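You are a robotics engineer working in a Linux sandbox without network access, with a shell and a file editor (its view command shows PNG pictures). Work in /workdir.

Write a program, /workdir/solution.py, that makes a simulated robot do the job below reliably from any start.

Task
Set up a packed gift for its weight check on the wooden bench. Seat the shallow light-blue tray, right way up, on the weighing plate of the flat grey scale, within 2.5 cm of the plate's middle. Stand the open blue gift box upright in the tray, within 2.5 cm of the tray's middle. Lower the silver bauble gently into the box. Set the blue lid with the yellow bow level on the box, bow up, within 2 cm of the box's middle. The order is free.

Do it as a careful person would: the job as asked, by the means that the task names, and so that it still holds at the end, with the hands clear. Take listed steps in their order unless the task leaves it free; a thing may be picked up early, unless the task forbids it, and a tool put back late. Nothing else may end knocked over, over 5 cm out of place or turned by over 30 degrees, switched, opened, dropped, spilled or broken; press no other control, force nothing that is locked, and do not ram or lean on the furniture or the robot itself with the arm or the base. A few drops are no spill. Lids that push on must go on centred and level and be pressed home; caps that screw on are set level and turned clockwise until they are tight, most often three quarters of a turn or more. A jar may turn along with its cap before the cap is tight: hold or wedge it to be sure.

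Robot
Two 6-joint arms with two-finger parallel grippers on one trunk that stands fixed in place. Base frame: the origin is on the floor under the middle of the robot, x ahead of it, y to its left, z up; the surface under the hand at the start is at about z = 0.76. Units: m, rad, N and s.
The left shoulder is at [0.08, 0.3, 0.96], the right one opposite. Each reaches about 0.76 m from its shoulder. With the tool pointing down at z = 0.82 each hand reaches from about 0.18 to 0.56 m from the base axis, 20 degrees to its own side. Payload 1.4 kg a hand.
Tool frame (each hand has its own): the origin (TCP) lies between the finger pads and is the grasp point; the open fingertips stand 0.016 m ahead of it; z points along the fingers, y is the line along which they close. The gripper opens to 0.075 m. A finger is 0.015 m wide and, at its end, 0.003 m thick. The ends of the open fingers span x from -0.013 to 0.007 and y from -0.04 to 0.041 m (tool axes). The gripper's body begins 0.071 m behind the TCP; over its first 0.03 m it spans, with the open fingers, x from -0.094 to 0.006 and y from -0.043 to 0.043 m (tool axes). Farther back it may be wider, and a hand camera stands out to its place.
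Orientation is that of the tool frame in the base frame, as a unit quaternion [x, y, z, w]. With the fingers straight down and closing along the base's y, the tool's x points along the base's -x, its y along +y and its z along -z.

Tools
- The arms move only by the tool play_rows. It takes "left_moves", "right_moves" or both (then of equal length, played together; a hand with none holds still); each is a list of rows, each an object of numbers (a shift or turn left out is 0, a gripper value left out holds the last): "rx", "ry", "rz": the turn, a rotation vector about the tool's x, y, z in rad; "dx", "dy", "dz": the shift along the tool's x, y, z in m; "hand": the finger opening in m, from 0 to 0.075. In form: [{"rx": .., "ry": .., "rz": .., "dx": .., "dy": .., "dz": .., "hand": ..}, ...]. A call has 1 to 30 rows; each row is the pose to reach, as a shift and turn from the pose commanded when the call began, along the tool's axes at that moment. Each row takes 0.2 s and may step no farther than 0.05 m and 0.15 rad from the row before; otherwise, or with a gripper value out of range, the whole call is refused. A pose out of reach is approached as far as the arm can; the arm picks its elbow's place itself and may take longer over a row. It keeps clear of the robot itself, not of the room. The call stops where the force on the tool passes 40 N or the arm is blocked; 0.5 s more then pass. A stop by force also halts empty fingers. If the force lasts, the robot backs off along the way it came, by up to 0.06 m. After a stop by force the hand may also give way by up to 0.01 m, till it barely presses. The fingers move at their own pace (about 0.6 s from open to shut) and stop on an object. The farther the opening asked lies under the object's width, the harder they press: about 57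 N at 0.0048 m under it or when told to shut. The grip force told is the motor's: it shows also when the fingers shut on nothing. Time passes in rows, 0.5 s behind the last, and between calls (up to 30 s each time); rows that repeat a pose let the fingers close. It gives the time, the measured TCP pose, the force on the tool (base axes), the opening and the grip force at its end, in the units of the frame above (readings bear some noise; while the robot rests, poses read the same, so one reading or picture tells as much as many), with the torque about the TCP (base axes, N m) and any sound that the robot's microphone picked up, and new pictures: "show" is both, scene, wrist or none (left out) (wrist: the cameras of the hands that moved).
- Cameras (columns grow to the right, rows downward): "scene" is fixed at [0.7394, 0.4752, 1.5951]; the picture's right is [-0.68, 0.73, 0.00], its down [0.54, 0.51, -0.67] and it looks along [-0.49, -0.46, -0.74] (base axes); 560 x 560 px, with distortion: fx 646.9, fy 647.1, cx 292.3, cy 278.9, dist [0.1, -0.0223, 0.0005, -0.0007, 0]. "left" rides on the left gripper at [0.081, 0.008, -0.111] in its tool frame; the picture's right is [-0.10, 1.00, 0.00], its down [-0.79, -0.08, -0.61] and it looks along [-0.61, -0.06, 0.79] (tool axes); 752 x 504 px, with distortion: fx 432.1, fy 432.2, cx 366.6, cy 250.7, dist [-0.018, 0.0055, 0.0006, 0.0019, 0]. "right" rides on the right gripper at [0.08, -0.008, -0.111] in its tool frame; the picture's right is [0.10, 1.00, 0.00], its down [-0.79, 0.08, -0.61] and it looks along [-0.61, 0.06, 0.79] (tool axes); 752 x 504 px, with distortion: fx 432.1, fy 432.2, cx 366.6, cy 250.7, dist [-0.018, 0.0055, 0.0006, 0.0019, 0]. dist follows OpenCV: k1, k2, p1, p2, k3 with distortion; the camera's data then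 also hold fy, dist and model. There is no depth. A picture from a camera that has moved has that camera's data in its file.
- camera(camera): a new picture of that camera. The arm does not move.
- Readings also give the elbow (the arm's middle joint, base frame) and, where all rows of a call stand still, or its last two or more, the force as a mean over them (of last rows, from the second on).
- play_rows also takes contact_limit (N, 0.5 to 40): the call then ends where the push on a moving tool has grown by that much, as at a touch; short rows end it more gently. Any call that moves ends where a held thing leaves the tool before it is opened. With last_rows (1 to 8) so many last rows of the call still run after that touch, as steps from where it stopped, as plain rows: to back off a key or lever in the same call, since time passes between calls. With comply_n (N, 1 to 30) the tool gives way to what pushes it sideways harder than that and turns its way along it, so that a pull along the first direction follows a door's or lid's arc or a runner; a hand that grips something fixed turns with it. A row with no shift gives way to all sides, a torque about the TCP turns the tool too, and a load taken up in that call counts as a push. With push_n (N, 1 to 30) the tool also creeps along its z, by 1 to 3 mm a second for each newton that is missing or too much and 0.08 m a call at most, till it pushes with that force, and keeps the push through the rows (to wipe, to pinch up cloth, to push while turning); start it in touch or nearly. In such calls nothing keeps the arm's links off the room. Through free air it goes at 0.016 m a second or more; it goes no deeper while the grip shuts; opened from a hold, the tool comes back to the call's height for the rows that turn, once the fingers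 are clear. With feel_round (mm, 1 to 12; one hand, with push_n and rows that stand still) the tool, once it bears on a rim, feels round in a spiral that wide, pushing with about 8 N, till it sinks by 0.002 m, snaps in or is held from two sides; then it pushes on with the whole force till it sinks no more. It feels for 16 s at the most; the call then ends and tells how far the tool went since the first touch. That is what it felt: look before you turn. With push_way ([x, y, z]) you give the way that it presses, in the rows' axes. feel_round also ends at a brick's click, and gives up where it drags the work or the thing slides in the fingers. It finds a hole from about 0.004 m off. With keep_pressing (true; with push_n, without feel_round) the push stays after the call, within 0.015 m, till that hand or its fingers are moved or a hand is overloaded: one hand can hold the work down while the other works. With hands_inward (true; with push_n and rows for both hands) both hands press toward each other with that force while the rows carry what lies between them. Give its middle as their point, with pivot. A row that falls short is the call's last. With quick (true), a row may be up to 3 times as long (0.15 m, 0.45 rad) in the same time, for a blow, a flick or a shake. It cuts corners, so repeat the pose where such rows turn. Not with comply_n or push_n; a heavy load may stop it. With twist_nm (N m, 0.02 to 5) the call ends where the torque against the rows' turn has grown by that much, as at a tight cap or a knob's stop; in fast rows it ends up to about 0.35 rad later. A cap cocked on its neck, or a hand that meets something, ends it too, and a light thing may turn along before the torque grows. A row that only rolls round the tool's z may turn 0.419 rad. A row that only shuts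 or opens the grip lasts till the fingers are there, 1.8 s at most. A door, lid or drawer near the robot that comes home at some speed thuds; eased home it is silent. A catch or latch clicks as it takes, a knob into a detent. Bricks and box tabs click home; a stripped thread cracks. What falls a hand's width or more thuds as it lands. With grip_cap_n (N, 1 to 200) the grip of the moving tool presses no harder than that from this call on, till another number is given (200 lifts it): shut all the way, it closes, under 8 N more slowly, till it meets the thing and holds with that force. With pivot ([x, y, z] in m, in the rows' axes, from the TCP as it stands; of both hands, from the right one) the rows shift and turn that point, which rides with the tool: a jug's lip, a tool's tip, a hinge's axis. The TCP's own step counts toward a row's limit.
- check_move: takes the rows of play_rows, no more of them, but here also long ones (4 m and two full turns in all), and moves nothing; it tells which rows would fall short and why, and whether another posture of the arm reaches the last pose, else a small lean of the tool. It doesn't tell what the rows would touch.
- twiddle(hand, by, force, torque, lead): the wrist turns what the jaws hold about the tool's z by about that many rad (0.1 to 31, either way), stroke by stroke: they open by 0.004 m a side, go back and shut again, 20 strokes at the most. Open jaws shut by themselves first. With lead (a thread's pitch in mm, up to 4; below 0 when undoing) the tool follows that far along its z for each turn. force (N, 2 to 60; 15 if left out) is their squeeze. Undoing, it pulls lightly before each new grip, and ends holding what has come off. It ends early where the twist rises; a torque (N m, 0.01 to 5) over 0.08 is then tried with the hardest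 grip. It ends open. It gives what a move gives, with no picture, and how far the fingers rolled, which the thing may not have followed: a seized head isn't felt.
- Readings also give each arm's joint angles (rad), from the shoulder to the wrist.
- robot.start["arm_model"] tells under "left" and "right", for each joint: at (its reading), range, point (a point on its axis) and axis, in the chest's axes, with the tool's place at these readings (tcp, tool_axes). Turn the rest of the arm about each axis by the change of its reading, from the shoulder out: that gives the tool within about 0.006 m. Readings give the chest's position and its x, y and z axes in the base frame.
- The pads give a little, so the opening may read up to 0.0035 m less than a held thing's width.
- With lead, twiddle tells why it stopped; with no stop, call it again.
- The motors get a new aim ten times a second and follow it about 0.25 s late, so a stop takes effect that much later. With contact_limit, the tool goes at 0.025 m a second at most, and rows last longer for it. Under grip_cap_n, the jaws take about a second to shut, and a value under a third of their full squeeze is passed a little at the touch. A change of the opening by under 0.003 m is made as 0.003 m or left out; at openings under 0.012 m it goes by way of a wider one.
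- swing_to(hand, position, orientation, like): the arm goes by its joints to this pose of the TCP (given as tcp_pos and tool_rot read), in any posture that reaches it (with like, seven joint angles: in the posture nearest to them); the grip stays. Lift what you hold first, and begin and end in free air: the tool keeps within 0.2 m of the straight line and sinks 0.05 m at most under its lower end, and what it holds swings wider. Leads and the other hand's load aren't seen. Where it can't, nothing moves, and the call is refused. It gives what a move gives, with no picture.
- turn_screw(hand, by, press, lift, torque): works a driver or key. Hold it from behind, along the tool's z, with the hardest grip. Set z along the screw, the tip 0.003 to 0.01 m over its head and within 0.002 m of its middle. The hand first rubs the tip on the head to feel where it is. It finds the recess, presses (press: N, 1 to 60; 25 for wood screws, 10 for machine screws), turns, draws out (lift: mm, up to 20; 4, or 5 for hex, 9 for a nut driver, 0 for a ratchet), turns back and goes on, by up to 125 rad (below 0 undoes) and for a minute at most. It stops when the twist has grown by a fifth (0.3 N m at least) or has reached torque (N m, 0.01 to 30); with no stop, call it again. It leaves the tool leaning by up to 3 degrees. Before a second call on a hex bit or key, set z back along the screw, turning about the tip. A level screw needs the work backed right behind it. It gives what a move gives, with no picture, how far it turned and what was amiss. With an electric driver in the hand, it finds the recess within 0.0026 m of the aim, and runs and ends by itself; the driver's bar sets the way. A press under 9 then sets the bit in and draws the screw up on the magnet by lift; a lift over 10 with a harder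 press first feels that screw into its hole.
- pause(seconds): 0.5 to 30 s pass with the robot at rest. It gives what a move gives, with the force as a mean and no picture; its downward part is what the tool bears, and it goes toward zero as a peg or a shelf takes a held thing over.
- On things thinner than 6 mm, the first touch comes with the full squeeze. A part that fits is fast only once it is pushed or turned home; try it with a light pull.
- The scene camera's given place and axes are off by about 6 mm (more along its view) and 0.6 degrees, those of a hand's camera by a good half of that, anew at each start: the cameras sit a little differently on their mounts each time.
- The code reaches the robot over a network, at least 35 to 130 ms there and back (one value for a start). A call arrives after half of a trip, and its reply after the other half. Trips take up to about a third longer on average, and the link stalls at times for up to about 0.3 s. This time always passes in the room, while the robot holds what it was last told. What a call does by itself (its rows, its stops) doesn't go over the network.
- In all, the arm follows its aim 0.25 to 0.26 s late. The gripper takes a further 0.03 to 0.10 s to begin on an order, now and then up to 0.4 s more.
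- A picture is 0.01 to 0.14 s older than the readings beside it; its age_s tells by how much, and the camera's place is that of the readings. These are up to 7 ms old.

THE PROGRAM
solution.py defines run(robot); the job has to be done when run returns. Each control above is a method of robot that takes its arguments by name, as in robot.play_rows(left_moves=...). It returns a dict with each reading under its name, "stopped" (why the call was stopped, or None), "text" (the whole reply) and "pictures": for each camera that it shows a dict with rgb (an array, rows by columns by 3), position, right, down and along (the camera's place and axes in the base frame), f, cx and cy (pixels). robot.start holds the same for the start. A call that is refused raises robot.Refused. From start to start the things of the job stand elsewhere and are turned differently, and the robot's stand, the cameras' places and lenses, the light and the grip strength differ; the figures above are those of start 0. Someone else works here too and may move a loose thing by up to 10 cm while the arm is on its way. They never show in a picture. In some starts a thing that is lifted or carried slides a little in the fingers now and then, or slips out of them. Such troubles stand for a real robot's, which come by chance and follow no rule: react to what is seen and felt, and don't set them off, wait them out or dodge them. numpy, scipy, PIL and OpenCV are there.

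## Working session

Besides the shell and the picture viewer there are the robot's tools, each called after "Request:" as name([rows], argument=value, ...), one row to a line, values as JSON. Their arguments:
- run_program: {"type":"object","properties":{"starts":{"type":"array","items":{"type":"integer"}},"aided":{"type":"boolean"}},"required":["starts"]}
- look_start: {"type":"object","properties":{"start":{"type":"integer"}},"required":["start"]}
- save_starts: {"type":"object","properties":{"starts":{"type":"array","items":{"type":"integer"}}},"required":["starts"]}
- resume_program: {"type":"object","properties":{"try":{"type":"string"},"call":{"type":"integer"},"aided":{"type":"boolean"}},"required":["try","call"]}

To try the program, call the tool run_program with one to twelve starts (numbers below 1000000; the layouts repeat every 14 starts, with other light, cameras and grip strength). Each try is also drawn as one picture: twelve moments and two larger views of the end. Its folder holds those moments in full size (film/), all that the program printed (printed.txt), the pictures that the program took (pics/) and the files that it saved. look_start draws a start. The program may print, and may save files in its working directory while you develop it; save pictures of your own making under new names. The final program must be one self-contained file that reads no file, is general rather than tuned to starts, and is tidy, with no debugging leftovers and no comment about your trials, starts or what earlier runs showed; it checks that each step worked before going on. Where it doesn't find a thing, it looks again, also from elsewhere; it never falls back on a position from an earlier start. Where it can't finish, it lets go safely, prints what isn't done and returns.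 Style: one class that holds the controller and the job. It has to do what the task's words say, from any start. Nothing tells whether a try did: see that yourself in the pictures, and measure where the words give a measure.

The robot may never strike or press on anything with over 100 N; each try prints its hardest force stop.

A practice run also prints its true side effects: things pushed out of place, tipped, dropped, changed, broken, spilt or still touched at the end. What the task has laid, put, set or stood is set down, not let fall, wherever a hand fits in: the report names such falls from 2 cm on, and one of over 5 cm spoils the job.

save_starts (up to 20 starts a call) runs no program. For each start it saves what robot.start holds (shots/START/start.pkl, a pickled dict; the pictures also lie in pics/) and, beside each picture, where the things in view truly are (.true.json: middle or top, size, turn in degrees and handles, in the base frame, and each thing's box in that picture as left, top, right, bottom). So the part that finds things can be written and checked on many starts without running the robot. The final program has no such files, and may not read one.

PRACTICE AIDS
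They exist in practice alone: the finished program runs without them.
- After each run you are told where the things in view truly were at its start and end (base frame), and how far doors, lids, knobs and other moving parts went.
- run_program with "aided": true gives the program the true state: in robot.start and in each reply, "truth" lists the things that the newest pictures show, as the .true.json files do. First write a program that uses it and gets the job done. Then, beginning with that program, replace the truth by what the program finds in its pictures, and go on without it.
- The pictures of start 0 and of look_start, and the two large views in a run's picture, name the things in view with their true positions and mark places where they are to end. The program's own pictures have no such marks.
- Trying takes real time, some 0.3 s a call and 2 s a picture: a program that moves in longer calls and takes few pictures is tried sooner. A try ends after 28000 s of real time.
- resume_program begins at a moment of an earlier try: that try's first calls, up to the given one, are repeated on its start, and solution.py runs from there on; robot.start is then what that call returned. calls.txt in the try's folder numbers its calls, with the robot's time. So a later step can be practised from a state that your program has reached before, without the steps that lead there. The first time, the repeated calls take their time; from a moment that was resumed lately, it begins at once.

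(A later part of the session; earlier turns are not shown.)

View /workdir/tmp/a.png

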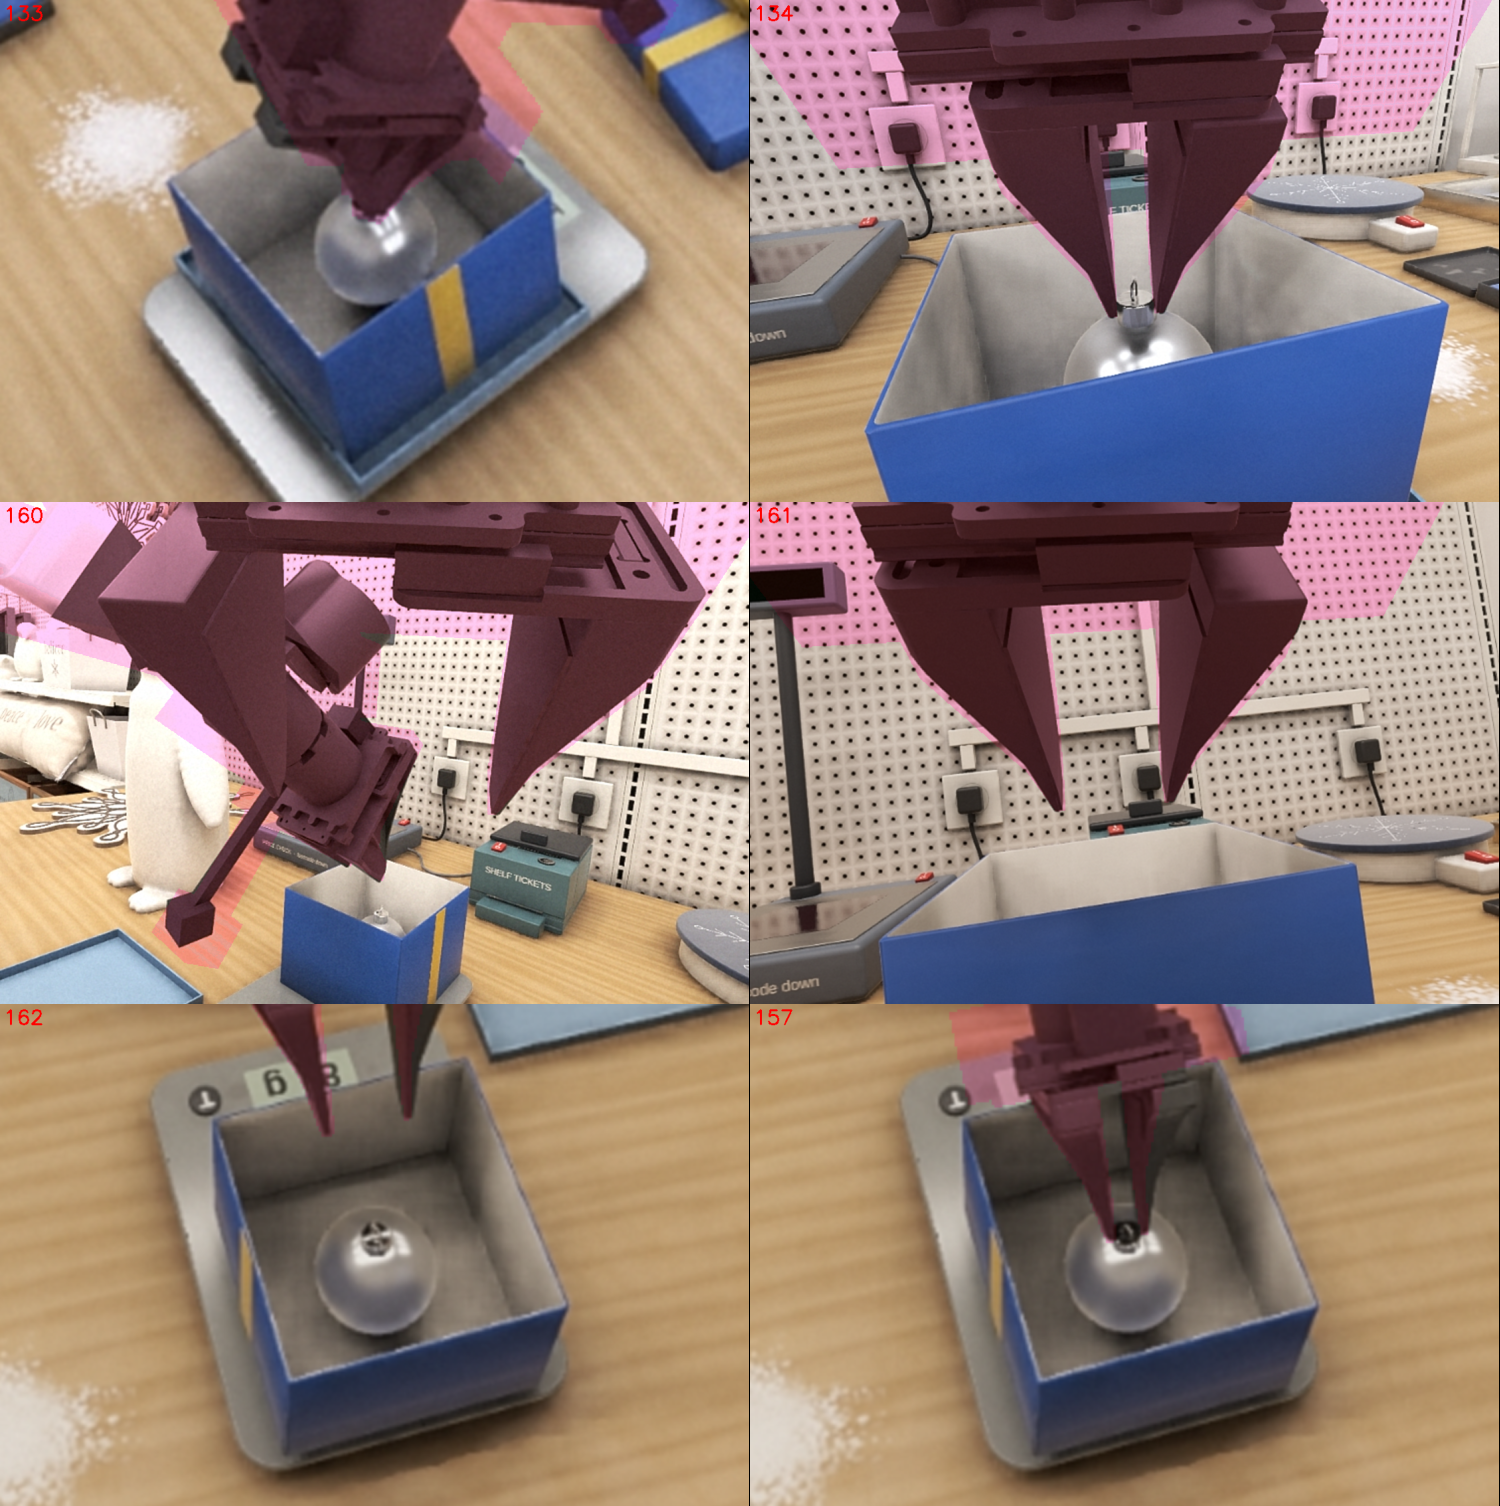

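```bash
cd /workdir; wc -l src/*.py devtail.py; cat build.sh; cat src/a_geom.py src/b_shapes.py
```

```text
  141 src/a_geom.py
  267 src/b_shapes.py
  313 src/c_vision.py
  362 src/d_core.py
  108 src/e_plan.py
  214 src/f_job.py
   73 devtail.py
 1478 total
#!/bin/bash
# build.sh            -> final solution.py ; build.sh X.py -> with dev harness and X.py
cd /workdir
if [ -z "$1" ]; then cat src/*.py > solution.py; else cat src/*.py devtail.py "$@" > solution.py; fi
python3 -m py_compile solution.py
from itertools import combinations
from types import SimpleNamespace

import cv2
import numpy as np
from scipy.spatial import ConvexHull
from scipy.spatial.transform import Rotation

UP = np.array([0.0, 0.0, 1.0])


# ---------------------------------------------------------------- poses (4 x 4 matrices)

def pose(position=(0, 0, 0), rotation=np.eye(3)):
    T = np.zeros(np.broadcast_shapes(np.shape(position)[:-1], np.shape(rotation)[:-2]) + (4, 4))
    T[..., :3, :3], T[..., :3, 3], T[..., 3, 3] = rotation, position, 1
    return T


def turn(vector):
    return Rotation.from_rotvec(vector).as_matrix()


def flat_pose(x, y, z, yaw):
    return pose((x, y, z), turn(UP * yaw))


def inverse(T):
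    return pose(-T[:3, :3].T @ T[:3, 3], T[:3, :3].T)


def apply(T, points):
    return np.asarray(points) @ T[:3, :3].T + T[:3, 3]


def apply_each(poses, points):
    return points @ poses[:, :3, :3].swapaxes(1, 2) + poses[:, None, :3, 3]


def nudged(T, change):
    """T shifted by change[:3] and turned about its own origin by change[3:], in the parent's axes."""
    return pose(T[..., :3, 3] + change[..., :3], turn(change[..., 3:]) @ T[..., :3, :3])


def shifted(T, shift):
    return pose(T[..., :3, 3] + shift, T[..., :3, :3])


def difference(A, B):
    """The change that nudges B onto A."""
    rotation = Rotation.from_matrix(A[..., :3, :3] @ B[..., :3, :3].swapaxes(-1, -2))
    return np.concatenate([A[..., :3, 3] - B[..., :3, 3], rotation.as_rotvec()], -1)


def apart(A, B, size=0.1):
    """How far the points of a thing of this size lie from each other at two poses, roughly."""
    return np.linalg.norm(difference(A, B) * np.repeat([1, size], 3), axis=-1)


def lever(offset):
    """Turns a nudge of a frame into the nudge of a point that rides at this offset from it."""
    matrix = np.eye(6)
    matrix[:3, 3:] = np.cross(offset, np.eye(3))
    return matrix


def in_axes_of(T):
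    """Turns a nudge in the axes of T into one in its parent's axes."""
    return np.kron(np.eye(2), T[:3, :3])


def yaw_of(T):
    return np.arctan2(T[1, 0], T[0, 0])


def lean_of(T):
    return np.arccos(np.clip(T[2, 2], -1, 1))


def between(A, B, spacing=0.02):
    """Poses along the straight way from A to B."""
    return nudged(A, np.linspace(0, 1, 2 + int(apart(A, B, 0.15) / spacing))[:, None] * difference(B, A))


def wrapped(angle, period=2 * np.pi):
    return (angle + period / 2) % period - period / 2


def hand_axes(heading, tilt):
    """Fingers that close level and point down, raised by tilt toward the heading."""
    return turn(UP * heading) @ turn([0, -tilt, 0]) @ np.diag([-1.0, 1.0, -1.0])


# ---------------------------------------------------------------- arms

HANDS = ("left", "right")
DRIVEN = [0, 1, 3, 4, 5, 6]
JOINT_FRICTION = np.array([0.004, 0.015, 0.007, 0.006, 0.005, 0.0045])
JOINT_JERK = np.array([0.0006, 0.002, 0.004, 0.003, 0.001, 0.001])


def make_arm(model, chest):
    axes = np.array(model["axis"])[DRIVEN]
    return SimpleNamespace(
        points=apply(chest, model["point"])[DRIVEN], axes=axes / np.linalg.norm(axes, axis=1, keepdims=True) @ chest[:3, :3].T,
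        at=np.array(model["at"])[DRIVEN], limits=np.array(model["range"])[DRIVEN].T,
        tool=chest @ pose(model["tcp"], Rotation.from_matrix(np.transpose(model["tool_axes"])).as_matrix()))


def arm_chain(arm, joints):
    """The tool's pose, its Jacobian and the joints' places, for one or many sets of joint angles."""
    T, points, axes = pose(np.zeros(joints.shape[:-1] + (3,))), [], []
    for point, axis, angle in zip(arm.points, arm.axes, (joints - arm.at).T):
        points.append(T[..., :3, :3] @ point + T[..., :3, 3])
        axes.append(T[..., :3, :3] @ axis)
        rotation = turn(np.multiply.outer(angle, axis))
        T = T @ pose(point - rotation @ point, rotation)
    T, points, axes = T @ arm.tool, np.stack(points, -2), np.stack(axes, -2)
    return T, np.concatenate([np.cross(axes, T[..., None, :3, 3] - points), axes], -1).swapaxes(-1, -2), points


def burden(arm, tools):
    """How each joint's sag and friction scale with the reach."""
    reach = np.linalg.norm(tools[..., :2, 3] - arm.points[0, :2], axis=-1)
    return np.where(np.arange(6) == 1, 0.25 + 1.3 * reach[..., None], 1.0)


def arm_solve(arm, goals, start, rounds=25):
    """Joint angles that bring the tool to one or many poses, and how far each falls short."""
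    joints, weight = np.broadcast_to(start, goals.shape[:-2] + (6,)), np.repeat([1, 0.2], 3)
    for _ in range(rounds):
        T, jacobian, _ = arm_chain(arm, joints)
        error, slope = difference(goals, T) * weight, jacobian * weight[:, None]
        short = np.linalg.norm(error, axis=-1)
        if short.max() < 1e-5:
            break
        back = slope.swapaxes(-1, -2)
        step = np.linalg.solve(back @ slope + (1e-5 + 0.02 * short[..., None, None]) * np.eye(6), back @ error[..., None])[..., 0]
        joints = np.clip(joints + step / np.maximum(np.abs(step).max(-1, keepdims=True) / 0.4, 1), *arm.limits)
    return joints, short


# ---------------------------------------------------------------- shapes of the things and the gripper

BENCH_Z = 0.76
SCALE_HEIGHT, PLATE_MIDDLE = 0.018, np.array([0.0, 0.018, 0.018])
TRAY_FLOOR, BOX_FLOOR, WALL = 0.002, 0.004, 0.003

# Mixes of red, green and blue that fall off across an edge, and the least fall per pixel that counts.
BLUE_MIX, COOL_MIX, GREY_MIX, GREEN_MIX, DARK_MIX, ANY_MIX = range(6)
MIXES = np.array([[-1.0, -0.2, 0.8], [-1.0, 0.0, 1.0], [-0.64, 0.0, 1.0], [-1.2, 2.4, -1.0], [-0.4, 0.0, -0.6]], np.float32)
LEAST_FALL = np.array([0.06, 0.025, 0.018, 0.025, 0.04, 0.025])
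SIDES = [(np.array([a, b, 0.0]), np.array([-b, a, 0.0])) for a, b in ((1, 0), (0, 1), (-1, 0), (0, -1))]


def rounded_ring(half_x, half_y, z, radius=0.0, steps=1):
    return np.array([[sx * (half_x - radius + radius * np.cos(a)), sy * (half_y - radius + radius * np.sin(a)), z]
                     for sx in (-1, 1) for sy in (-1, 1) for a in np.linspace(0, np.pi / 2, steps)])


def mark(start, end, normal, falling, mix):
    """An edge drawn on a face with this normal; the colour mix falls off toward `falling`."""
    return SimpleNamespace(ends=np.array([start, end], float), normal=np.array(normal, float),
                           falling=np.array(falling, float), mix=mix)


def patch(colour, normal, xs, ys, zs, weight=1.0):
    """A grid of spots that show a colour when seen from the side of the normal."""
    return [(colour, (x, y, z), normal, weight) for x in xs for y in ys for z in zs]


def make_shape(colour, mix, half, height, hull, marks, spots, symmetry, outlined=np.inf):
    """A shape whose frame is at the middle of its underside; from the height `outlined` up, its outline shows from above only."""
    for normal, along in SIDES:
        reach, width = np.abs(normal[:2]) @ half, np.abs(along[:2]) @ half
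        for s in np.linspace(-0.85, 0.85, 5):
            place = normal * (reach + 0.007) + along * s * width
            spots += [("beside", place, normal, 1.0), ("beside", place + UP * height, -normal, 1.0)]
    return SimpleNamespace(colour=colour, mix=mix, half=np.array(half), height=height, hull=np.vstack(hull), marks=marks,
                           spots=[np.array(column) for column in zip(*spots)], symmetry=symmetry, radius=0.0, outlined=outlined)


def wrapped_sides(half, low, high):
    """The marks and spots of four blue walls, two of which bear the ribbon."""
    marks = [mark((s * 0.0091, f * (half + 0.0005), low), (s * 0.0091, f * (half + 0.0005), high), (0, f, 0), (-s, 0, 0), BLUE_MIX)
             for s in (-1, 1) for f in (-1, 1)]
    levels = np.linspace(high, low, int((high - low) / 0.025) + 2)[:-1] - 0.006
    spots = [("yellow" if s == 0 and normal[1] else "blue", normal * half + along * s + UP * z, normal, 1.0)
             for normal, along in SIDES for s in (-0.056, -0.028, 0, 0.028, 0.056) for z in levels]
    return marks, spots


def tray_shape():
    spots = patch("pale", UP, np.linspace(-0.076, 0.076, 7), np.linspace(-0.061, 0.061, 6), [0.008])
    return make_shape("pale", COOL_MIX, (0.085, 0.07), 0.012, [rounded_ring(0.085, 0.0699, z) for z in (0, 0.0119)],
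                      [], spots, np.pi)


def box_shape():
    half, height = 0.065, 0.0972
    marks, spots = wrapped_sides(half, 0.004, height - 0.004)
    marks += [mark(0.0646 * (n + t) + UP * height, 0.0646 * (n - t) + UP * height, n, -n, BLUE_MIX) for n, t in SIDES]
    spots += patch("liner", UP, np.linspace(-0.055, 0.055, 5), np.linspace(-0.055, 0.055, 5), [height])
    return make_shape("blue", BLUE_MIX, (half, half), height, [rounded_ring(half, half, z) for z in (0, height)],
                      marks, spots, np.pi, height)


def lid_shape():
    half, height = 0.0696, 0.0296
    marks, spots = wrapped_sides(half, 0.002, height - 0.003)
    marks += [mark((s * 0.0091, f * 0.024, height + 0.0005), (s * 0.0091, f * 0.065, height + 0.0005), UP, (-s, 0, 0), BLUE_MIX)
              for s in (-1, 1) for f in (-1, 1)]
    spots += patch("blue", UP, (-0.061, -0.04, -0.02, 0.02, 0.04, 0.061), (-0.061, -0.038, 0.038, 0.061), [height])
    spots += patch("blue", UP, (-0.061, 0.061), (-0.013, 0.013), [height])
    spots += patch("yellow", UP, [0], np.linspace(-0.06, 0.06, 7), [height], 1.5)
    spots += patch("yellow", UP, (-0.035, -0.02, 0.02, 0.035), [0], [height + 0.015], 1.5)
    hull = [rounded_ring(half - inset, half - inset, z, 0.002, 2)
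            for inset, z in ((0, 0), (0, height - 0.0034), (0.001, height - 0.001), (0.0034, height))]
    return make_shape("blue", BLUE_MIX, (half, half), height, hull, marks, spots, np.pi)


def scale_shape():
    top = SCALE_HEIGHT
    corners = [(-0.0301, -0.0975, top), (0.0301, -0.0975, top), (0.0301, -0.0731, top), (-0.0301, -0.0731, top)]
    marks = [mark(corners[i], corners[(i + 1) % 4], UP, SIDES[i - 1][0], GREEN_MIX) for i in range(4)]
    spots = patch("grey", UP, np.linspace(-0.074, 0.074, 6), np.linspace(-0.06, 0.098, 6), [top])
    spots += patch("grey", UP, (-0.07, -0.045), [-0.095], [top]) + patch("button", UP, [0.055], [-0.086], [top], 2.0)
    spots += patch("green", UP, (-0.023, 0.023), (-0.091, -0.08), [top], 1.5)
    hull = [rounded_ring(0.085 - inset, 0.1102 - inset, z, 0.019 - inset, 5) for inset, z in ((0, 0.0161), (0.0016, top))]
    return make_shape("grey", GREY_MIX, (0.085, 0.11), top, hull, marks, spots, 2 * np.pi)


def bauble_shape():
    """The frame is at the ball's middle; the spots lie on a disc that faces the camera, y upward."""
    radius = 0.03
    spots = [(colour, (share * radius * np.cos(a), share * radius * np.sin(a) + lift, 0), UP, 1.0)
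             for colour, share, lift, count in (("shiny", 0.25, 0.004, 6), ("shiny", 0.6, 0.006, 12), ("beside", 1.2, 0, 18))
             for a in np.arange(count) * 2 * np.pi / count]
    return SimpleNamespace(colour="shiny", mix=ANY_MIX, half=np.array([radius, radius]), height=radius, radius=radius,
                           spots=[np.array(column) for column in zip(*spots)], symmetry=0.0)


SHAPES = dict(lid=lid_shape(), tray=tray_shape(), box=box_shape(), scale=scale_shape(), bauble=bauble_shape())

# A finger's outline as the hand's camera sees it, and the solids that hide the view: x, outward from the pad, z.
FINGER_EDGES = (((0.005, 0.0032, 0.0175), (0.005, 0.0068, -0.0025), (0, 1, 0)),
                ((0.005, 0.0083, -0.0105), (0.005, 0.0189, -0.0355), (0, 1, 0)),
                ((-0.012, 0.0004, 0.0115), (-0.029, -0.001, -0.0235), (0, -1, 0)),
                ((0.003, -0.0006, 0.0193), (0.003, 0.0026, 0.0193), (0.6, 0, 0.8)))
FINGER_SOLIDS = (((0.003, 0, 0.02), (0.003, 0.003, 0.02), (-0.012, 0, 0.016), (0.005, 0.008, -0.007), (-0.022, -0.001, -0.01)),
                 ((0.005, 0.008, -0.007), (-0.022, -0.001, -0.01), (0.005, 0.025, -0.046), (0.006, 0.025, -0.066),
                  (-0.05, -0.001, -0.066)))
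PALM_SOLID = np.array([[x, y, z] for x, z in ((0.006, -0.057), (0.006, -0.1), (-0.05, -0.1)) for y in (-0.062, 0.062)])
OPEN = 0.075


def cuboid(xs, ys, zs):
    return np.array([(x, y, z) for x in xs for y in ys for z in zs])


WRIST_SOLIDS = [cuboid((-0.094, 0.006), (-0.055, 0.055), (-0.085, -0.066)), cuboid((-0.078, -0.01), (-0.034, 0.034), (-0.15, -0.085)),
                cuboid((-0.12, -0.01), (-0.034, 0.034), (-0.2, -0.135)), cuboid((0.072, 0.1), (-0.02, 0.02), (-0.13, -0.105)),
                cuboid((-0.01, 0.08), (-0.012, 0.012), (-0.124, -0.11))]


def finger_shape(gap):
    marks = [mark(*(np.array([a, b]) + [0, gap / 2, 0]) * [1, side, 1], (0.6, 0, -0.8), np.array(falling) * [1, side, 1], DARK_MIX)
             for side in (-1, 1) for a, b, falling in FINGER_EDGES]
    return SimpleNamespace(radius=0.0, hull=[], marks=marks)


def gripper_solids(gap):
    return [PALM_SOLID] + [(np.array(solid) + [0, gap / 2, 0]) * [1, side, 1] for side in (-1, 1) for solid in FINGER_SOLIDS]


def block_of(name, T):
    """A box (pose, low corner, high corner) that stands for a thing at T."""
    shape = SHAPES[name]
    if shape.radius:
        return T, np.full(3, -0.85 * shape.radius), np.full(3, 0.85 * shape.radius)
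    return T, np.r_[-shape.half, 0], np.r_[shape.half, shape.height]


def arm_links(arm):
    """Solids round the upper arm and the forearm."""
    places = arm_chain(arm, arm.joints)[2]
    corners = cuboid((-0.025, 0.025), (-0.025, 0.025), (-0.025, 0.025))
    return [np.vstack([places[i] + corners, places[i + 1] + corners]) for i in (1, 2, 3)]


def open_walls(half_x, half_y, height, floor):
    return [((-half_x, -half_y, 0), (half_x, half_y, floor))] + [
        ((x0, y0, 0), (x1, y1, height)) for x0, y0, x1, y1 in (
            (-half_x, -half_y, WALL - half_x, half_y), (half_x - WALL, -half_y, half_x, half_y),
            (-half_x, -half_y, half_x, WALL - half_y), (-half_x, half_y - WALL, half_x, half_y))]


# What a thing is made of when it comes to keeping clear of it: blocks with their low and high corners.
BLOCKS = {name: np.array(blocks) for name, blocks in dict(
    tray=open_walls(0.085, 0.07, 0.012, TRAY_FLOOR), box=open_walls(0.065, 0.065, 0.097, BOX_FLOOR),
    lid=[((-0.07, -0.07, 0), (0.07, 0.07, 0.03)), ((-0.045, -0.01, 0.03), (0.045, 0.01, 0.052))],
    scale=[((-0.085, -0.11, 0), (0.085, 0.11, SCALE_HEIGHT)), ((0.045, -0.096, 0), (0.065, -0.076, 0.024))],
    bauble=[((-0.008, -0.008, 0), (0.008, 0.008, 0.045))],
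    hand=[(solid.min(0), solid.max(0)) for solid in WRIST_SOLIDS + gripper_solids(OPEN)]).items()}


def distance_to(name, T, points):
    local = apply(inverse(T), points)
    distance = np.linalg.norm(local, axis=-1) - SHAPES[name].radius if name == "bauble" else np.inf
    for low, high in BLOCKS[name]:
        beyond = np.maximum(low - local, local - high)
        distance = np.minimum(distance, np.linalg.norm(np.maximum(beyond, 0), axis=-1) + np.minimum(beyond.max(-1), 0))
    return distance


def filled(solids, spacing=0.012):
    """Points that fill convex solids, given by their corners."""
    points = [np.linspace(a, b, 2 + int(np.linalg.norm(b - a) / spacing)) for solid in solids for a, b in combinations(solid, 2)]
    points = np.vstack(solids + points)
    return points[np.unique(np.round(points / spacing), axis=0, return_index=True)[1]]


def hand_points(gap):
    return np.vstack([filled(gripper_solids(gap)[1:], 0.008), filled([PALM_SOLID] + WRIST_SOLIDS, 0.02)])


def thing_points(name):
    _, low, high = block_of(name, np.eye(4))
    return filled([cuboid(*zip(low, high))], 0.015) * (1.15 if name == "bauble" else 1)


# ---------------------------------------------------------------- grips

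TILTS = np.radians(np.arange(5, 62, 4))
TIP = np.array([[0.003, 0, 0.02], [-0.012, 0, 0.016]])
OPENING = dict(tray=0.024, box=0.036, lid=0.046, bauble=0.036)
PARTING = dict(tray=0.014, box=0.022, lid=0.036, bauble=0.026)
GRIPPED = dict(tray=(0.0002, 0.009), box=(0.0002, 0.009), lid=(0.01, 0.026), bauble=(0.009, 0.02))
RISE = dict(tray=0.025, box=0.042, lid=0.03, bauble=0.028)
SQUEEZE = dict(tray=25, box=25, lid=25, bauble=15)


def pinch(x, y, z, heading, tilt):
    """The tool's pose with the lower end of its fingertips at a place."""
    axes = hand_axes(heading, tilt)
    tip = TIP @ axes.T
    return pose(np.array([x, y, z]) - np.r_[(axes @ [-0.004, 0, 0.013])[:2], tip[:, 2].min()], axes)


def grips_on(name):
    """The tool's poses (in the thing's frame) that hold a thing, and how awkward each is."""
    if name == "lid":
        grips = [(pinch(0, 0, 0.032, heading, tilt), tilt) for heading in (0, np.pi) for tilt in TILTS]
    elif name == "bauble":
        grips = [(pinch(0, 0, 0.03, heading, tilt), tilt) for heading in np.arange(36) * np.pi / 18 for tilt in TILTS]
    else:
        half, low = SHAPES[name].half - WALL / 2, TRAY_FLOOR + 0.001 if name == "tray" else SHAPES[name].height - 0.028
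        grips = [(pinch(*(normal[:2] * half + way * shift * along[:2]), low, np.arctan2(way * along[1], way * along[0]), tilt),
                  tilt + 12 * abs(shift))
                 for normal, along in SIDES for way in (-1, 1) for shift in (-0.03, -0.015, 0, 0.015, 0.03) for tilt in TILTS]
    return [np.array(column) for column in zip(*grips)]


# ---------------------------------------------------------------- ways of setting things down

# In the order of the job: what each thing goes on, its place there, and how far it may end from that.
BASES = dict(tray="scale", box="tray", bauble="box", lid="box")
SEATS = dict(tray=PLATE_MIDDLE, box=UP * TRAY_FLOOR, bauble=UP * (BOX_FLOOR + 0.03), lid=UP * 0.0704)
SLACK = dict(tray=(0.018, 0.018, 0.005), box=(0.02, 0.006, 0.004), bauble=(0.045, 0.045, 0.02), lid=(0.006, 0.006, 0.004))

# Stages: lean, shift toward the low side, height over the seat. The box and the lid fit closely: they go in with
# one side low, slide till that side bears, and only then come level.
STAGES = dict(tray=((0, 0, 0.022), (0, 0, 0.01), (0, 0, 0)),
              box=((0.12, -0.007, 0.028), (0.12, -0.007, 0.004), (0.12, 0.004, 0.004), (0, 0.003, 0.001), (0, 0.002, 0)),
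              bauble=((0.17, 0, 0.106), (0, 0, 0.012), (0, 0, 0)),
              lid=((0.19, 0.006, 0.042), (0.19, 0.006, 0.017), (0.19, -0.003, 0.017), (0, -0.004, 0.014), (0, -0.0005, 0)))


def floor_at(name, things, places):
    """The height at which a thing would stand at each of these places."""
    floor = np.full(len(places), BENCH_Z)
    while name in BASES:
        base = BASES[name]
        if base in things:
            over = (np.abs(apply(inverse(things[base]), places)[:, :2]) < SHAPES[base].half).all(1)
            floor[over] = np.maximum(floor[over], things[base][2, 3] + SEATS[name][2] - SHAPES[name].radius)
        name = base
    return floor


def way_in(name, offset, yaw, low, cost=0.0):
    """A thing's poses at each stage, in the frame of its base, and the point of it that leads."""
    pivot = np.r_[low * SHAPES[name].half * (name in ("box", "lid")), 0]
    low, turned = np.r_[low, 0], flat_pose(0, 0, 0, yaw)
    axis = np.cross(UP, low) / np.linalg.norm(low)
    poses = [pose(SEATS[name] + np.r_[offset, lift] + pivot + shift * low, turn(axis * lean)) @ pose(-pivot) @ turned
             for lean, shift, lift in STAGES[name]]
    return SimpleNamespace(poses=np.array(poses), lead=apply(inverse(turned), pivot), cost=cost)


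def ways_in(name, yaw, homeward):
    """The ways onto a base, in whose frame the thing now has this yaw and the arm stands toward `homeward`."""
    if name == "bauble":
        return [way_in(name, homeward * near, yaw + swing, homeward, 10 * abs(near) + 0.1 * abs(swing))
                for near in (-0.016, -0.008, 0, 0.008) for swing in np.radians(np.arange(-50, 51, 10))]
    low = np.where(homeward < 0, -1, 1) * [name == "lid", 1]
    return [way_in(name, (0, -0.007 * (name == "tray")), goal, low, 0.12 * abs(wrapped(goal - yaw)))
            for goal in np.arange(0, 4, 2 if name == "tray" else 1) * np.pi / 2]
```

```bash
cd /workdir; cat src/c_vision.py
```

```text
# ---------------------------------------------------------------- pictures

WOOD_COLOUR = np.array([1.17, 1.0, 0.77], np.float32)


def ramp(values, start, end):
    return np.clip((values - start) / (end - start), 0, 1)


def make_view(picture):
    """A picture with its colours balanced on the bench's wood, and maps of what each pixel may be."""
    rgb = picture["rgb"].astype(np.float32)
    soft = cv2.GaussianBlur(rgb, (0, 0), 1.0) + 2
    sample = soft[::4, ::4].reshape(-1, 3)
    sample = sample[sample[:, 1] > 0.45 * np.percentile(sample[:, 1], 90)]
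    warmth, lime = np.log(sample[:, 0] / sample[:, 2]), np.log(sample[:, 1] ** 2 / sample[:, 0] / sample[:, 2]) / 2
    warm = np.percentile(warmth[lime < 0.2], 90)
    gain = WOOD_COLOUR / np.median(sample[np.abs(warmth - warm + 0.03) < 0.09], axis=0)
    red, light, blue = np.log(soft * gain).transpose(2, 0, 1)
    cool, lime = blue - red, light - (red + blue) / 2
    deep = ramp(cool - 0.5 * light, 0.42, 0.58) * ramp(cool, 0.2, 0.3)
    yellow = ramp(lime, 0.17, 0.25) * ramp(cool, -0.5, -0.65)
    wood = ramp(cool, -0.22, -0.32) * (1 - yellow) * ramp(light, -1.0, -0.8)
    neutral = ramp(cool, -0.3, -0.2) * ramp(cool, 0.2, 0.12)
    lit, bluish = ramp(light, -0.7, -0.5), ramp(cool, 0.08, 0.18)
    colours = dict(blue=deep, yellow=yellow, wood=wood, bluish=bluish, pale=bluish * (1 - deep) * lit, grey=neutral * lit,
                   liner=neutral * ramp(light, -1.2, -0.9), shiny=neutral * ramp(light, -0.9, -0.6),
                   button=neutral * ramp(light, -0.25, -0.5), green=neutral * lit * ramp(lime, 0.02, 0.06))
    return SimpleNamespace(
        mixes=[rgb * gain @ mix for mix in MIXES], colours=colours, covered=np.zeros_like(light), rgb=picture["rgb"],
        size=np.array(rgb.shape[1::-1]), focal=np.array([picture["f"], picture["fy"]]),
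        centre=np.array([picture["cx"], picture["cy"]]), dist=np.array(picture["dist"]))


def camera_pose(picture):
    axes = np.array([picture["right"], picture["down"], picture["along"]]).T
    return pose(picture["position"], Rotation.from_matrix(axes).as_matrix())


def project(view, points):
    """Pixels of points given in the camera's frame, and which of them are in the picture."""
    depth = points[..., 2]
    x, y = (points[..., i] / np.maximum(depth, 1e-3) for i in (0, 1))
    r2 = np.minimum(x * x + y * y, 3.0)
    k1, k2, p1, p2, k3 = view.dist
    radial = 1 + r2 * (k1 + r2 * (k2 + r2 * k3))
    u = (x * radial + 2 * p1 * x * y + p2 * (r2 + 2 * x * x)) * view.focal[0] + view.centre[0]
    v = (y * radial + p1 * (r2 + 2 * y * y) + 2 * p2 * x * y) * view.focal[1] + view.centre[1]
    seen = (depth > 0.02) & (r2 < 2.0) & (u > 5) & (v > 5) & (u < view.size[0] - 6) & (v < view.size[1] - 6)
    return np.stack([u, v], -1), seen


def cover(view, solids):
    """Marks the pixels that these convex solids (corners in the camera's frame) hide."""
    for corners in solids:
        if corners[:, 2].min() > 0.01:
            cv2.fillConvexPoly(view.covered, cv2.convexHull(project(view, corners)[0].round().astype(np.int32)), 1.0)


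def read_map(image, pixels):
    flat = np.clip(pixels, -10, 4000).reshape(-1, pixels.shape[-2], 2).astype(np.float32)
    return cv2.remap(image, flat, None, cv2.INTER_LINEAR, borderMode=cv2.BORDER_REPLICATE).reshape(pixels.shape[:-1])


def entry_along(block, points):
    """Where the rays from the camera to these points enter a block, as a share of the way; inf if they miss it."""
    T, low, high = block
    eye = inverse(T)[:3, 3]
    rays = points @ T[:3, :3]
    rays[np.abs(rays) < 1e-9] = 1e-9
    a, b = (low - eye) / rays, (high - eye) / rays
    enter, leave = np.minimum(a, b).max(-1), np.maximum(a, b).min(-1)
    return np.where((enter < leave) & (leave > 0), enter, np.inf)


def hidden(name, others, points, outline=False):
    """Which points of a thing the others hide; with `outline`, also those in front of a thing of the same colour."""
    result = np.zeros(points.shape[:-1], bool)
    for other, T in others.items():
        block = block_of(other, T)
        if other == "tray":
            block = (T, block[1], block[2] - UP * 0.002)
        alike = SHAPES[other].colour == SHAPES[name].colour or (name, other) == ("box", "tray")
        result |= entry_along(block, points) < np.where(alike & np.asarray(outline), 1e9, 1.0)
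    return result


def colour_match(view, name, rotations, positions, others):
    """For many poses (camera frame), how well the picture's colours fit: near 1 for a whole match, below 0 for bare bench.

    The first result is for the whole thing, the second for those parts of it that are in sight."""
    shape = SHAPES[name]
    colours, places, normals, weights = shape.spots
    if shape.radius:
        facing = -positions / np.linalg.norm(positions, axis=1, keepdims=True)
        across = np.cross(rotations[:, :, 2], facing)
        across /= np.linalg.norm(across, axis=1, keepdims=True) + 1e-9
        rotations = np.stack([across, np.cross(facing, across), facing], 2)
    points = (rotations @ places.T).transpose(0, 2, 1) + positions[:, None]
    facing = np.sum((rotations @ normals.T).transpose(0, 2, 1) * points, 2) / np.linalg.norm(points, axis=2)
    weights = weights * np.where(colours == "beside", facing < 0, ramp(facing, -0.05, -0.3))
    pixels, seen = project(view, points)
    seen &= (read_map(view.covered, pixels) < 0.5) & ~hidden(name, others, points, True)
    wood, own = read_map(view.colours["wood"], pixels), read_map(view.colours[shape.colour], pixels)
    merit = 0.5 * wood - own
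    for colour in set(colours) - {"beside"}:
        spots = colours == colour
        found, blue, pale = (read_map(view.colours[key], pixels[:, spots]) for key in (colour, "blue", "pale"))
        if colour == "pale" and "box" in others:
            shaded = np.linalg.norm(points[:, spots] - others["box"][:3, 3], axis=-1) < 0.14
            found = np.where(shaded, read_map(view.colours["bluish"], pixels[:, spots]), found)
        merit[:, spots] = found - (1 - found) * np.maximum(wood[:, spots], 0.6 * np.maximum(blue, pale))
    shown = weights * seen * (colours != "beside")
    return (np.sum(merit * weights * seen, 1) / np.sum(weights * np.where(colours == "beside", 0.5, 1.0), 1),
            (np.sum(merit * shown, 1) + 0.4) / (np.sum(shown, 1) + 1))


def climb_colours(view, name, guess, spread, others, rounds=5, count=250):
    """The pose near the guess (camera frame, covariance `spread`) whose colours fit best, and how well they do."""
    rng = np.random.default_rng(0)
    root = np.linalg.cholesky(spread)
    middle, width = np.zeros(6), np.eye(6) * 1.3
    for _ in range(rounds):
        draws = np.vstack([middle, middle + rng.standard_normal((count, 6)) @ width.T])
        changes = draws @ root.T
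        match = colour_match(view, name, turn(changes[:, 3:]) @ guess[:3, :3], guess[:3, 3] + changes[:, :3], others)[0]
        order = np.argsort(0.003 * np.sum(draws ** 2, 1) - match)
        best = draws[order[:count // 12]]
        middle, width = best.mean(0), np.linalg.cholesky(np.cov(best.T) + 0.1 * width @ width.T)
    return nudged(guess, changes[order[0]]), match[order[0]]


def edge_points(view, shape, T, spacing=5.0):
    """Points along the edges of a shape at T (camera frame): place, edge direction, falling side, mix, edge number.

    The edges of the outline have even numbers, the marks odd ones."""
    eye = inverse(T)[:3, 3]
    if shape.radius:
        radius, distance = shape.radius, np.linalg.norm(eye)
        if distance < 1.5 * radius:
            return None
        toward = eye / distance
        across = np.cross(toward, [0.3, 0.5, 0.8])
        across /= np.linalg.norm(across)
        count = int(np.clip(2 * radius / distance * view.focal[0], 36, 120))
        angles = np.arange(count)[:, None] * 2 * np.pi / count
        out = np.cos(angles) * across + np.sin(angles) * np.cross(toward, across)
        places = toward * radius ** 2 / distance + out * radius * np.sqrt(1 - (radius / distance) ** 2)
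        return places, np.cross(toward, out), out, np.full(count, shape.mix), np.arange(count) * 6 // count * 2
    edges = [(*m.ends, m.falling, m.mix, 2 * i + 1) for i, m in enumerate(shape.marks)
             if m.normal @ (eye - m.ends[0]) > 0.12 * np.linalg.norm(eye - m.ends[0])]
    if len(shape.hull):
        corners = apply(T, shape.hull)
        if corners[:, 2].min() < 0.01:
            return None
        ring = shape.hull[ConvexHull(corners[:, :2] / corners[:, 2:]).vertices]
        edges += [(a, b, a - shape.hull.mean(0), shape.mix, 2 * i) for i, (a, b) in enumerate(zip(ring, np.roll(ring, -1, 0)))
                  if min(a[2], b[2]) < shape.outlined or eye[2] - shape.height > 0.6 * np.linalg.norm(eye)]
    parts = []
    for start, end, falling, mix, number in edges:
        ends = apply(T, [start, end])
        length = np.linalg.norm(np.diff(ends[:, :2] / ends[:, 2:], axis=0)) * view.focal[0]
        count = int(min((length - 3) / spacing, 60))
        if count > 0:
            share = (2.5 + (np.arange(count)[:, None] + 0.5) / count * (length - 5)) / length
            along = (end - start) / np.linalg.norm(end - start)
            parts.append((start + share * (end - start), np.tile(along, (count, 1)), np.tile(falling, (count, 1)),
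                          np.full(count, mix), np.full(count, number)))
    return [np.concatenate(column) for column in zip(*parts)] if parts else None


def measure_edges(view, shape, T, unseen, reach):
    """Seeks the shape's edges within `reach` pixels of where T puts them."""
    found = edge_points(view, shape, T)
    if found is None:
        return None
    places, along, falling, mix, number = found
    points = apply(T, places)
    pixels, seen = project(view, points)
    tangent = project(view, apply(T, places + 1e-4 * along))[0] - pixels
    tangent /= np.linalg.norm(tangent, axis=1, keepdims=True) + 1e-12
    normal = tangent[:, ::-1] * [1, -1]
    normal *= np.sign(np.sum(normal * (project(view, apply(T, places + 1e-3 * falling))[0] - pixels), 1))[:, None]
    keep = seen & ~unseen(points, number % 2 == 0)
    if keep.sum() < 6:
        return None
    places, pixels, tangent, normal, mix, number = (a[keep] for a in (places, pixels, tangent, normal, mix, number))
    steps = np.arange(-int(reach) - 3, int(reach) + 3.01, 0.5)
    lines = pixels[:, None] + steps[:, None] * normal[:, None]

    def fall_of(m, rows):
        profile = sum(read_map(view.mixes[m], lines[rows] + s * tangent[rows, None]) for s in (-1.5, 0, 1.5)) / 3
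        return -np.gradient(cv2.GaussianBlur(profile, (9, 1), 1.4), 0.5, axis=1)

    fall = np.zeros(lines.shape[:2])
    for m in np.unique(mix):
        rows = mix == m
        fall[rows] = np.hypot(fall_of(COOL_MIX, rows), fall_of(DARK_MIX, rows)) if m == ANY_MIX else fall_of(m, rows)
    fall /= LEAST_FALL[mix, None]
    blocked = cv2.dilate(read_map(view.covered, lines), np.ones((1, 9))) > 0.5
    peak = (fall > 1) & (fall >= np.roll(fall, 1, 1)) & (fall > np.roll(fall, -1, 1)) & (np.abs(steps) <= reach) & ~blocked
    merit = peak * np.sqrt(np.maximum(fall, 0)) * np.exp(-0.5 * (steps / reach) ** 2)
    best = np.clip(merit.argmax(1), 1, len(steps) - 2)
    before, at, after = (fall[np.arange(len(best)), best + i] for i in (-1, 0, 1))
    hit = merit.max(1) > 0
    offset = np.where(hit, steps[best] + 0.25 * (before - after) / np.minimum(before - 2 * at + after, -1e-6), 0)
    free = hit | ~blocked[:, len(steps) // 2]
    return SimpleNamespace(places=places[free], normal=normal[free], number=number[free], hit=hit[free],
                           target=(pixels + offset[:, None] * normal)[free], total=len(keep))


def edge_errors(view, edges, T):
    """How far (pixels) the found edges lie from the shape's at T, and how a nudge of T moves the shape's."""
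    points = apply(T, edges.places)
    error = np.sum((edges.target - project(view, points)[0]) * edges.normal, 1)
    pull = edges.normal * view.focal / points[:, 2:]
    pull = np.c_[pull, -np.sum(pull * points[:, :2], 1) / points[:, 2]]
    return error, np.c_[pull, np.cross(points - T[:3, 3], pull)]


def weighed(edges, weight, error, slope):
    """Errors and slopes scaled to unit noise, allowing for a blur that swells or shrinks the whole outline."""
    root = np.sqrt(weight)
    rows, swell = root[:, None] * np.c_[error, slope], 0.5 * root * (edges.number % 2 == 0)
    size = swell @ swell + 1e-9
    rows -= np.outer(swell, swell @ rows) * (1 - (1 + size) ** -0.5) / size
    return rows[:, 0], rows[:, 1:]


def fit_edges(view, shape, start, guess, spread, unseen, reaches):
    """Refines a pose (camera frame) on the picture's edges, held toward the guess, whose covariance is `spread`."""
    T, stiffness = start, np.linalg.inv(spread)
    for reach in reaches:
        edges = measure_edges(view, shape, T, unseen, reach)
        if edges is None or edges.hit.sum() < 6:
            return None
        # Points on one edge err together, so a long edge counts as a few points only.
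        trust = edges.hit / (0.5 ** 2 + 0.25 ** 2 * np.bincount(edges.number, edges.hit)[edges.number])
        for tolerance in np.maximum(reach * np.array([1.0, 0.5, 0.3, 0.2]), 1.0):
            error, slope = edge_errors(view, edges, T)
            weight = trust / (1 + (error / tolerance) ** 2) ** 2
            error, slope = weighed(edges, weight, error, slope)
            T = nudged(T, np.linalg.solve(slope.T @ slope + stiffness, slope.T @ error + stiffness @ difference(guess, T)))
    error, slope = edge_errors(view, edges, T)
    good = edges.hit & (np.abs(error) < 1.5)
    error, slope = weighed(edges, weight, error, slope)
    return SimpleNamespace(pose=T, slope=slope, error=error, edges=edges, good=good)


def fit_thing(view, name, start, guess, spread, others, reach=10):
    """An edge fit of a thing, with the count of edge points for it and against it."""
    shape = SHAPES[name]
    reaches = np.geomspace(reach, 3, 2 + int(np.log2(reach / 2)))
    fit = fit_edges(view, shape, start, guess, spread, lambda points, outline: hidden(name, others, points, outline), reaches)
    if fit is None:
        return None
    edges = fit.edges
    pixels = project(view, apply(fit.pose, edges.places))[0]
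    missed = ~fit.good & (edges.number % 2 == 0)
    # Near their foot the glossy blue walls mirror the bench, and an edge may not show.
    faint = missed & (edges.places[:, 2] < 1e-4) & (shape.colour == "blue")
    wrong = (read_map(view.colours["wood"], pixels - 3.5 * edges.normal) > 0.5) & ~faint
    if shape.colour in ("blue", "pale"):
        wrong |= read_map(view.colours[shape.colour], pixels + 3.5 * edges.normal) > 0.5
    fit.count, fit.against = int(fit.good.sum()), int(np.sum(missed & wrong)) // (3 if shape.radius else 1)
    fit.share = fit.count / (len(fit.good) - 0.6 * faint.sum())
    fit.match, fit.hue = np.ravel(colour_match(view, name, fit.pose[None, :3, :3], fit.pose[None, :3, 3], others))
    fit.convincing = (fit.count >= 20 and fit.share > 0.5 and fit.against < 3 + 0.12 * fit.count
                      and fit.hue > (-0.3 if shape.radius else 0.25))
    fit.strong = fit.convincing and fit.count * fit.share ** 2 + 30 * fit.match > (35 if shape.radius else 45)
    return fit


def convincing(fit):
    return fit is not None and fit.convincing


def merit_of(fit):
    """How much a fit speaks for a thing being there, or against it."""
    if fit is None:
        return 0.0
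    if not convincing(fit):
        return min(0.0, 100 * fit.match) - 1e-3 * fit.against
    return fit.count * fit.share - 2 * fit.against + 50 * fit.match


def seek_thing(view, name, camera, places, spread, others):
    """The upright poses, at the best of many places (base frame), that the picture bears out for a thing."""
    shape = SHAPES[name]
    back = inverse(camera)
    pixels, seen = project(view, apply(back, places + UP * shape.height * (not shape.radius)))
    likely = view.colours["liner" if name == "box" else shape.colour] + (name == "lid") * view.colours["yellow"]
    places = places[seen & (read_map(cv2.blur(likely, (15, 15)), pixels[None])[0] > 0.25)] if seen.any() else places[:0]
    if not len(places):
        return []
    yaws = np.arange(0, max(shape.symmetry, 0.1), np.pi / 12)
    match = np.array([colour_match(view, name, np.tile(back[:3, :3] @ turn(UP * yaw), (len(places), 1, 1)),
                                   apply(back, places), others)[0] for yaw in yaws])
    found = []
    for _ in range(3):
        i, j = np.unravel_index(match.argmax(), match.shape)
        if match[i, j] < 0.2:
            break
        guess = back @ flat_pose(*places[j], yaws[i])
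        start, _ = climb_colours(view, name, guess, spread(places[j]), others)
        fit = fit_thing(view, name, start, guess, spread(places[j]), others)
        if convincing(fit) and fit.strong and fit.match > 0.35:
            found.append(flat_pose(*(camera @ fit.pose)[:2, 3], places[j, 2], yaw_of(camera @ fit.pose)))
        near = np.linalg.norm(places - places[j], axis=1) < 0.6 * shape.half.min()
        match[np.ix_(np.abs(wrapped(yaws - yaws[i], max(shape.symmetry, 0.1))) < 0.7, near)] = -1
    return found
```

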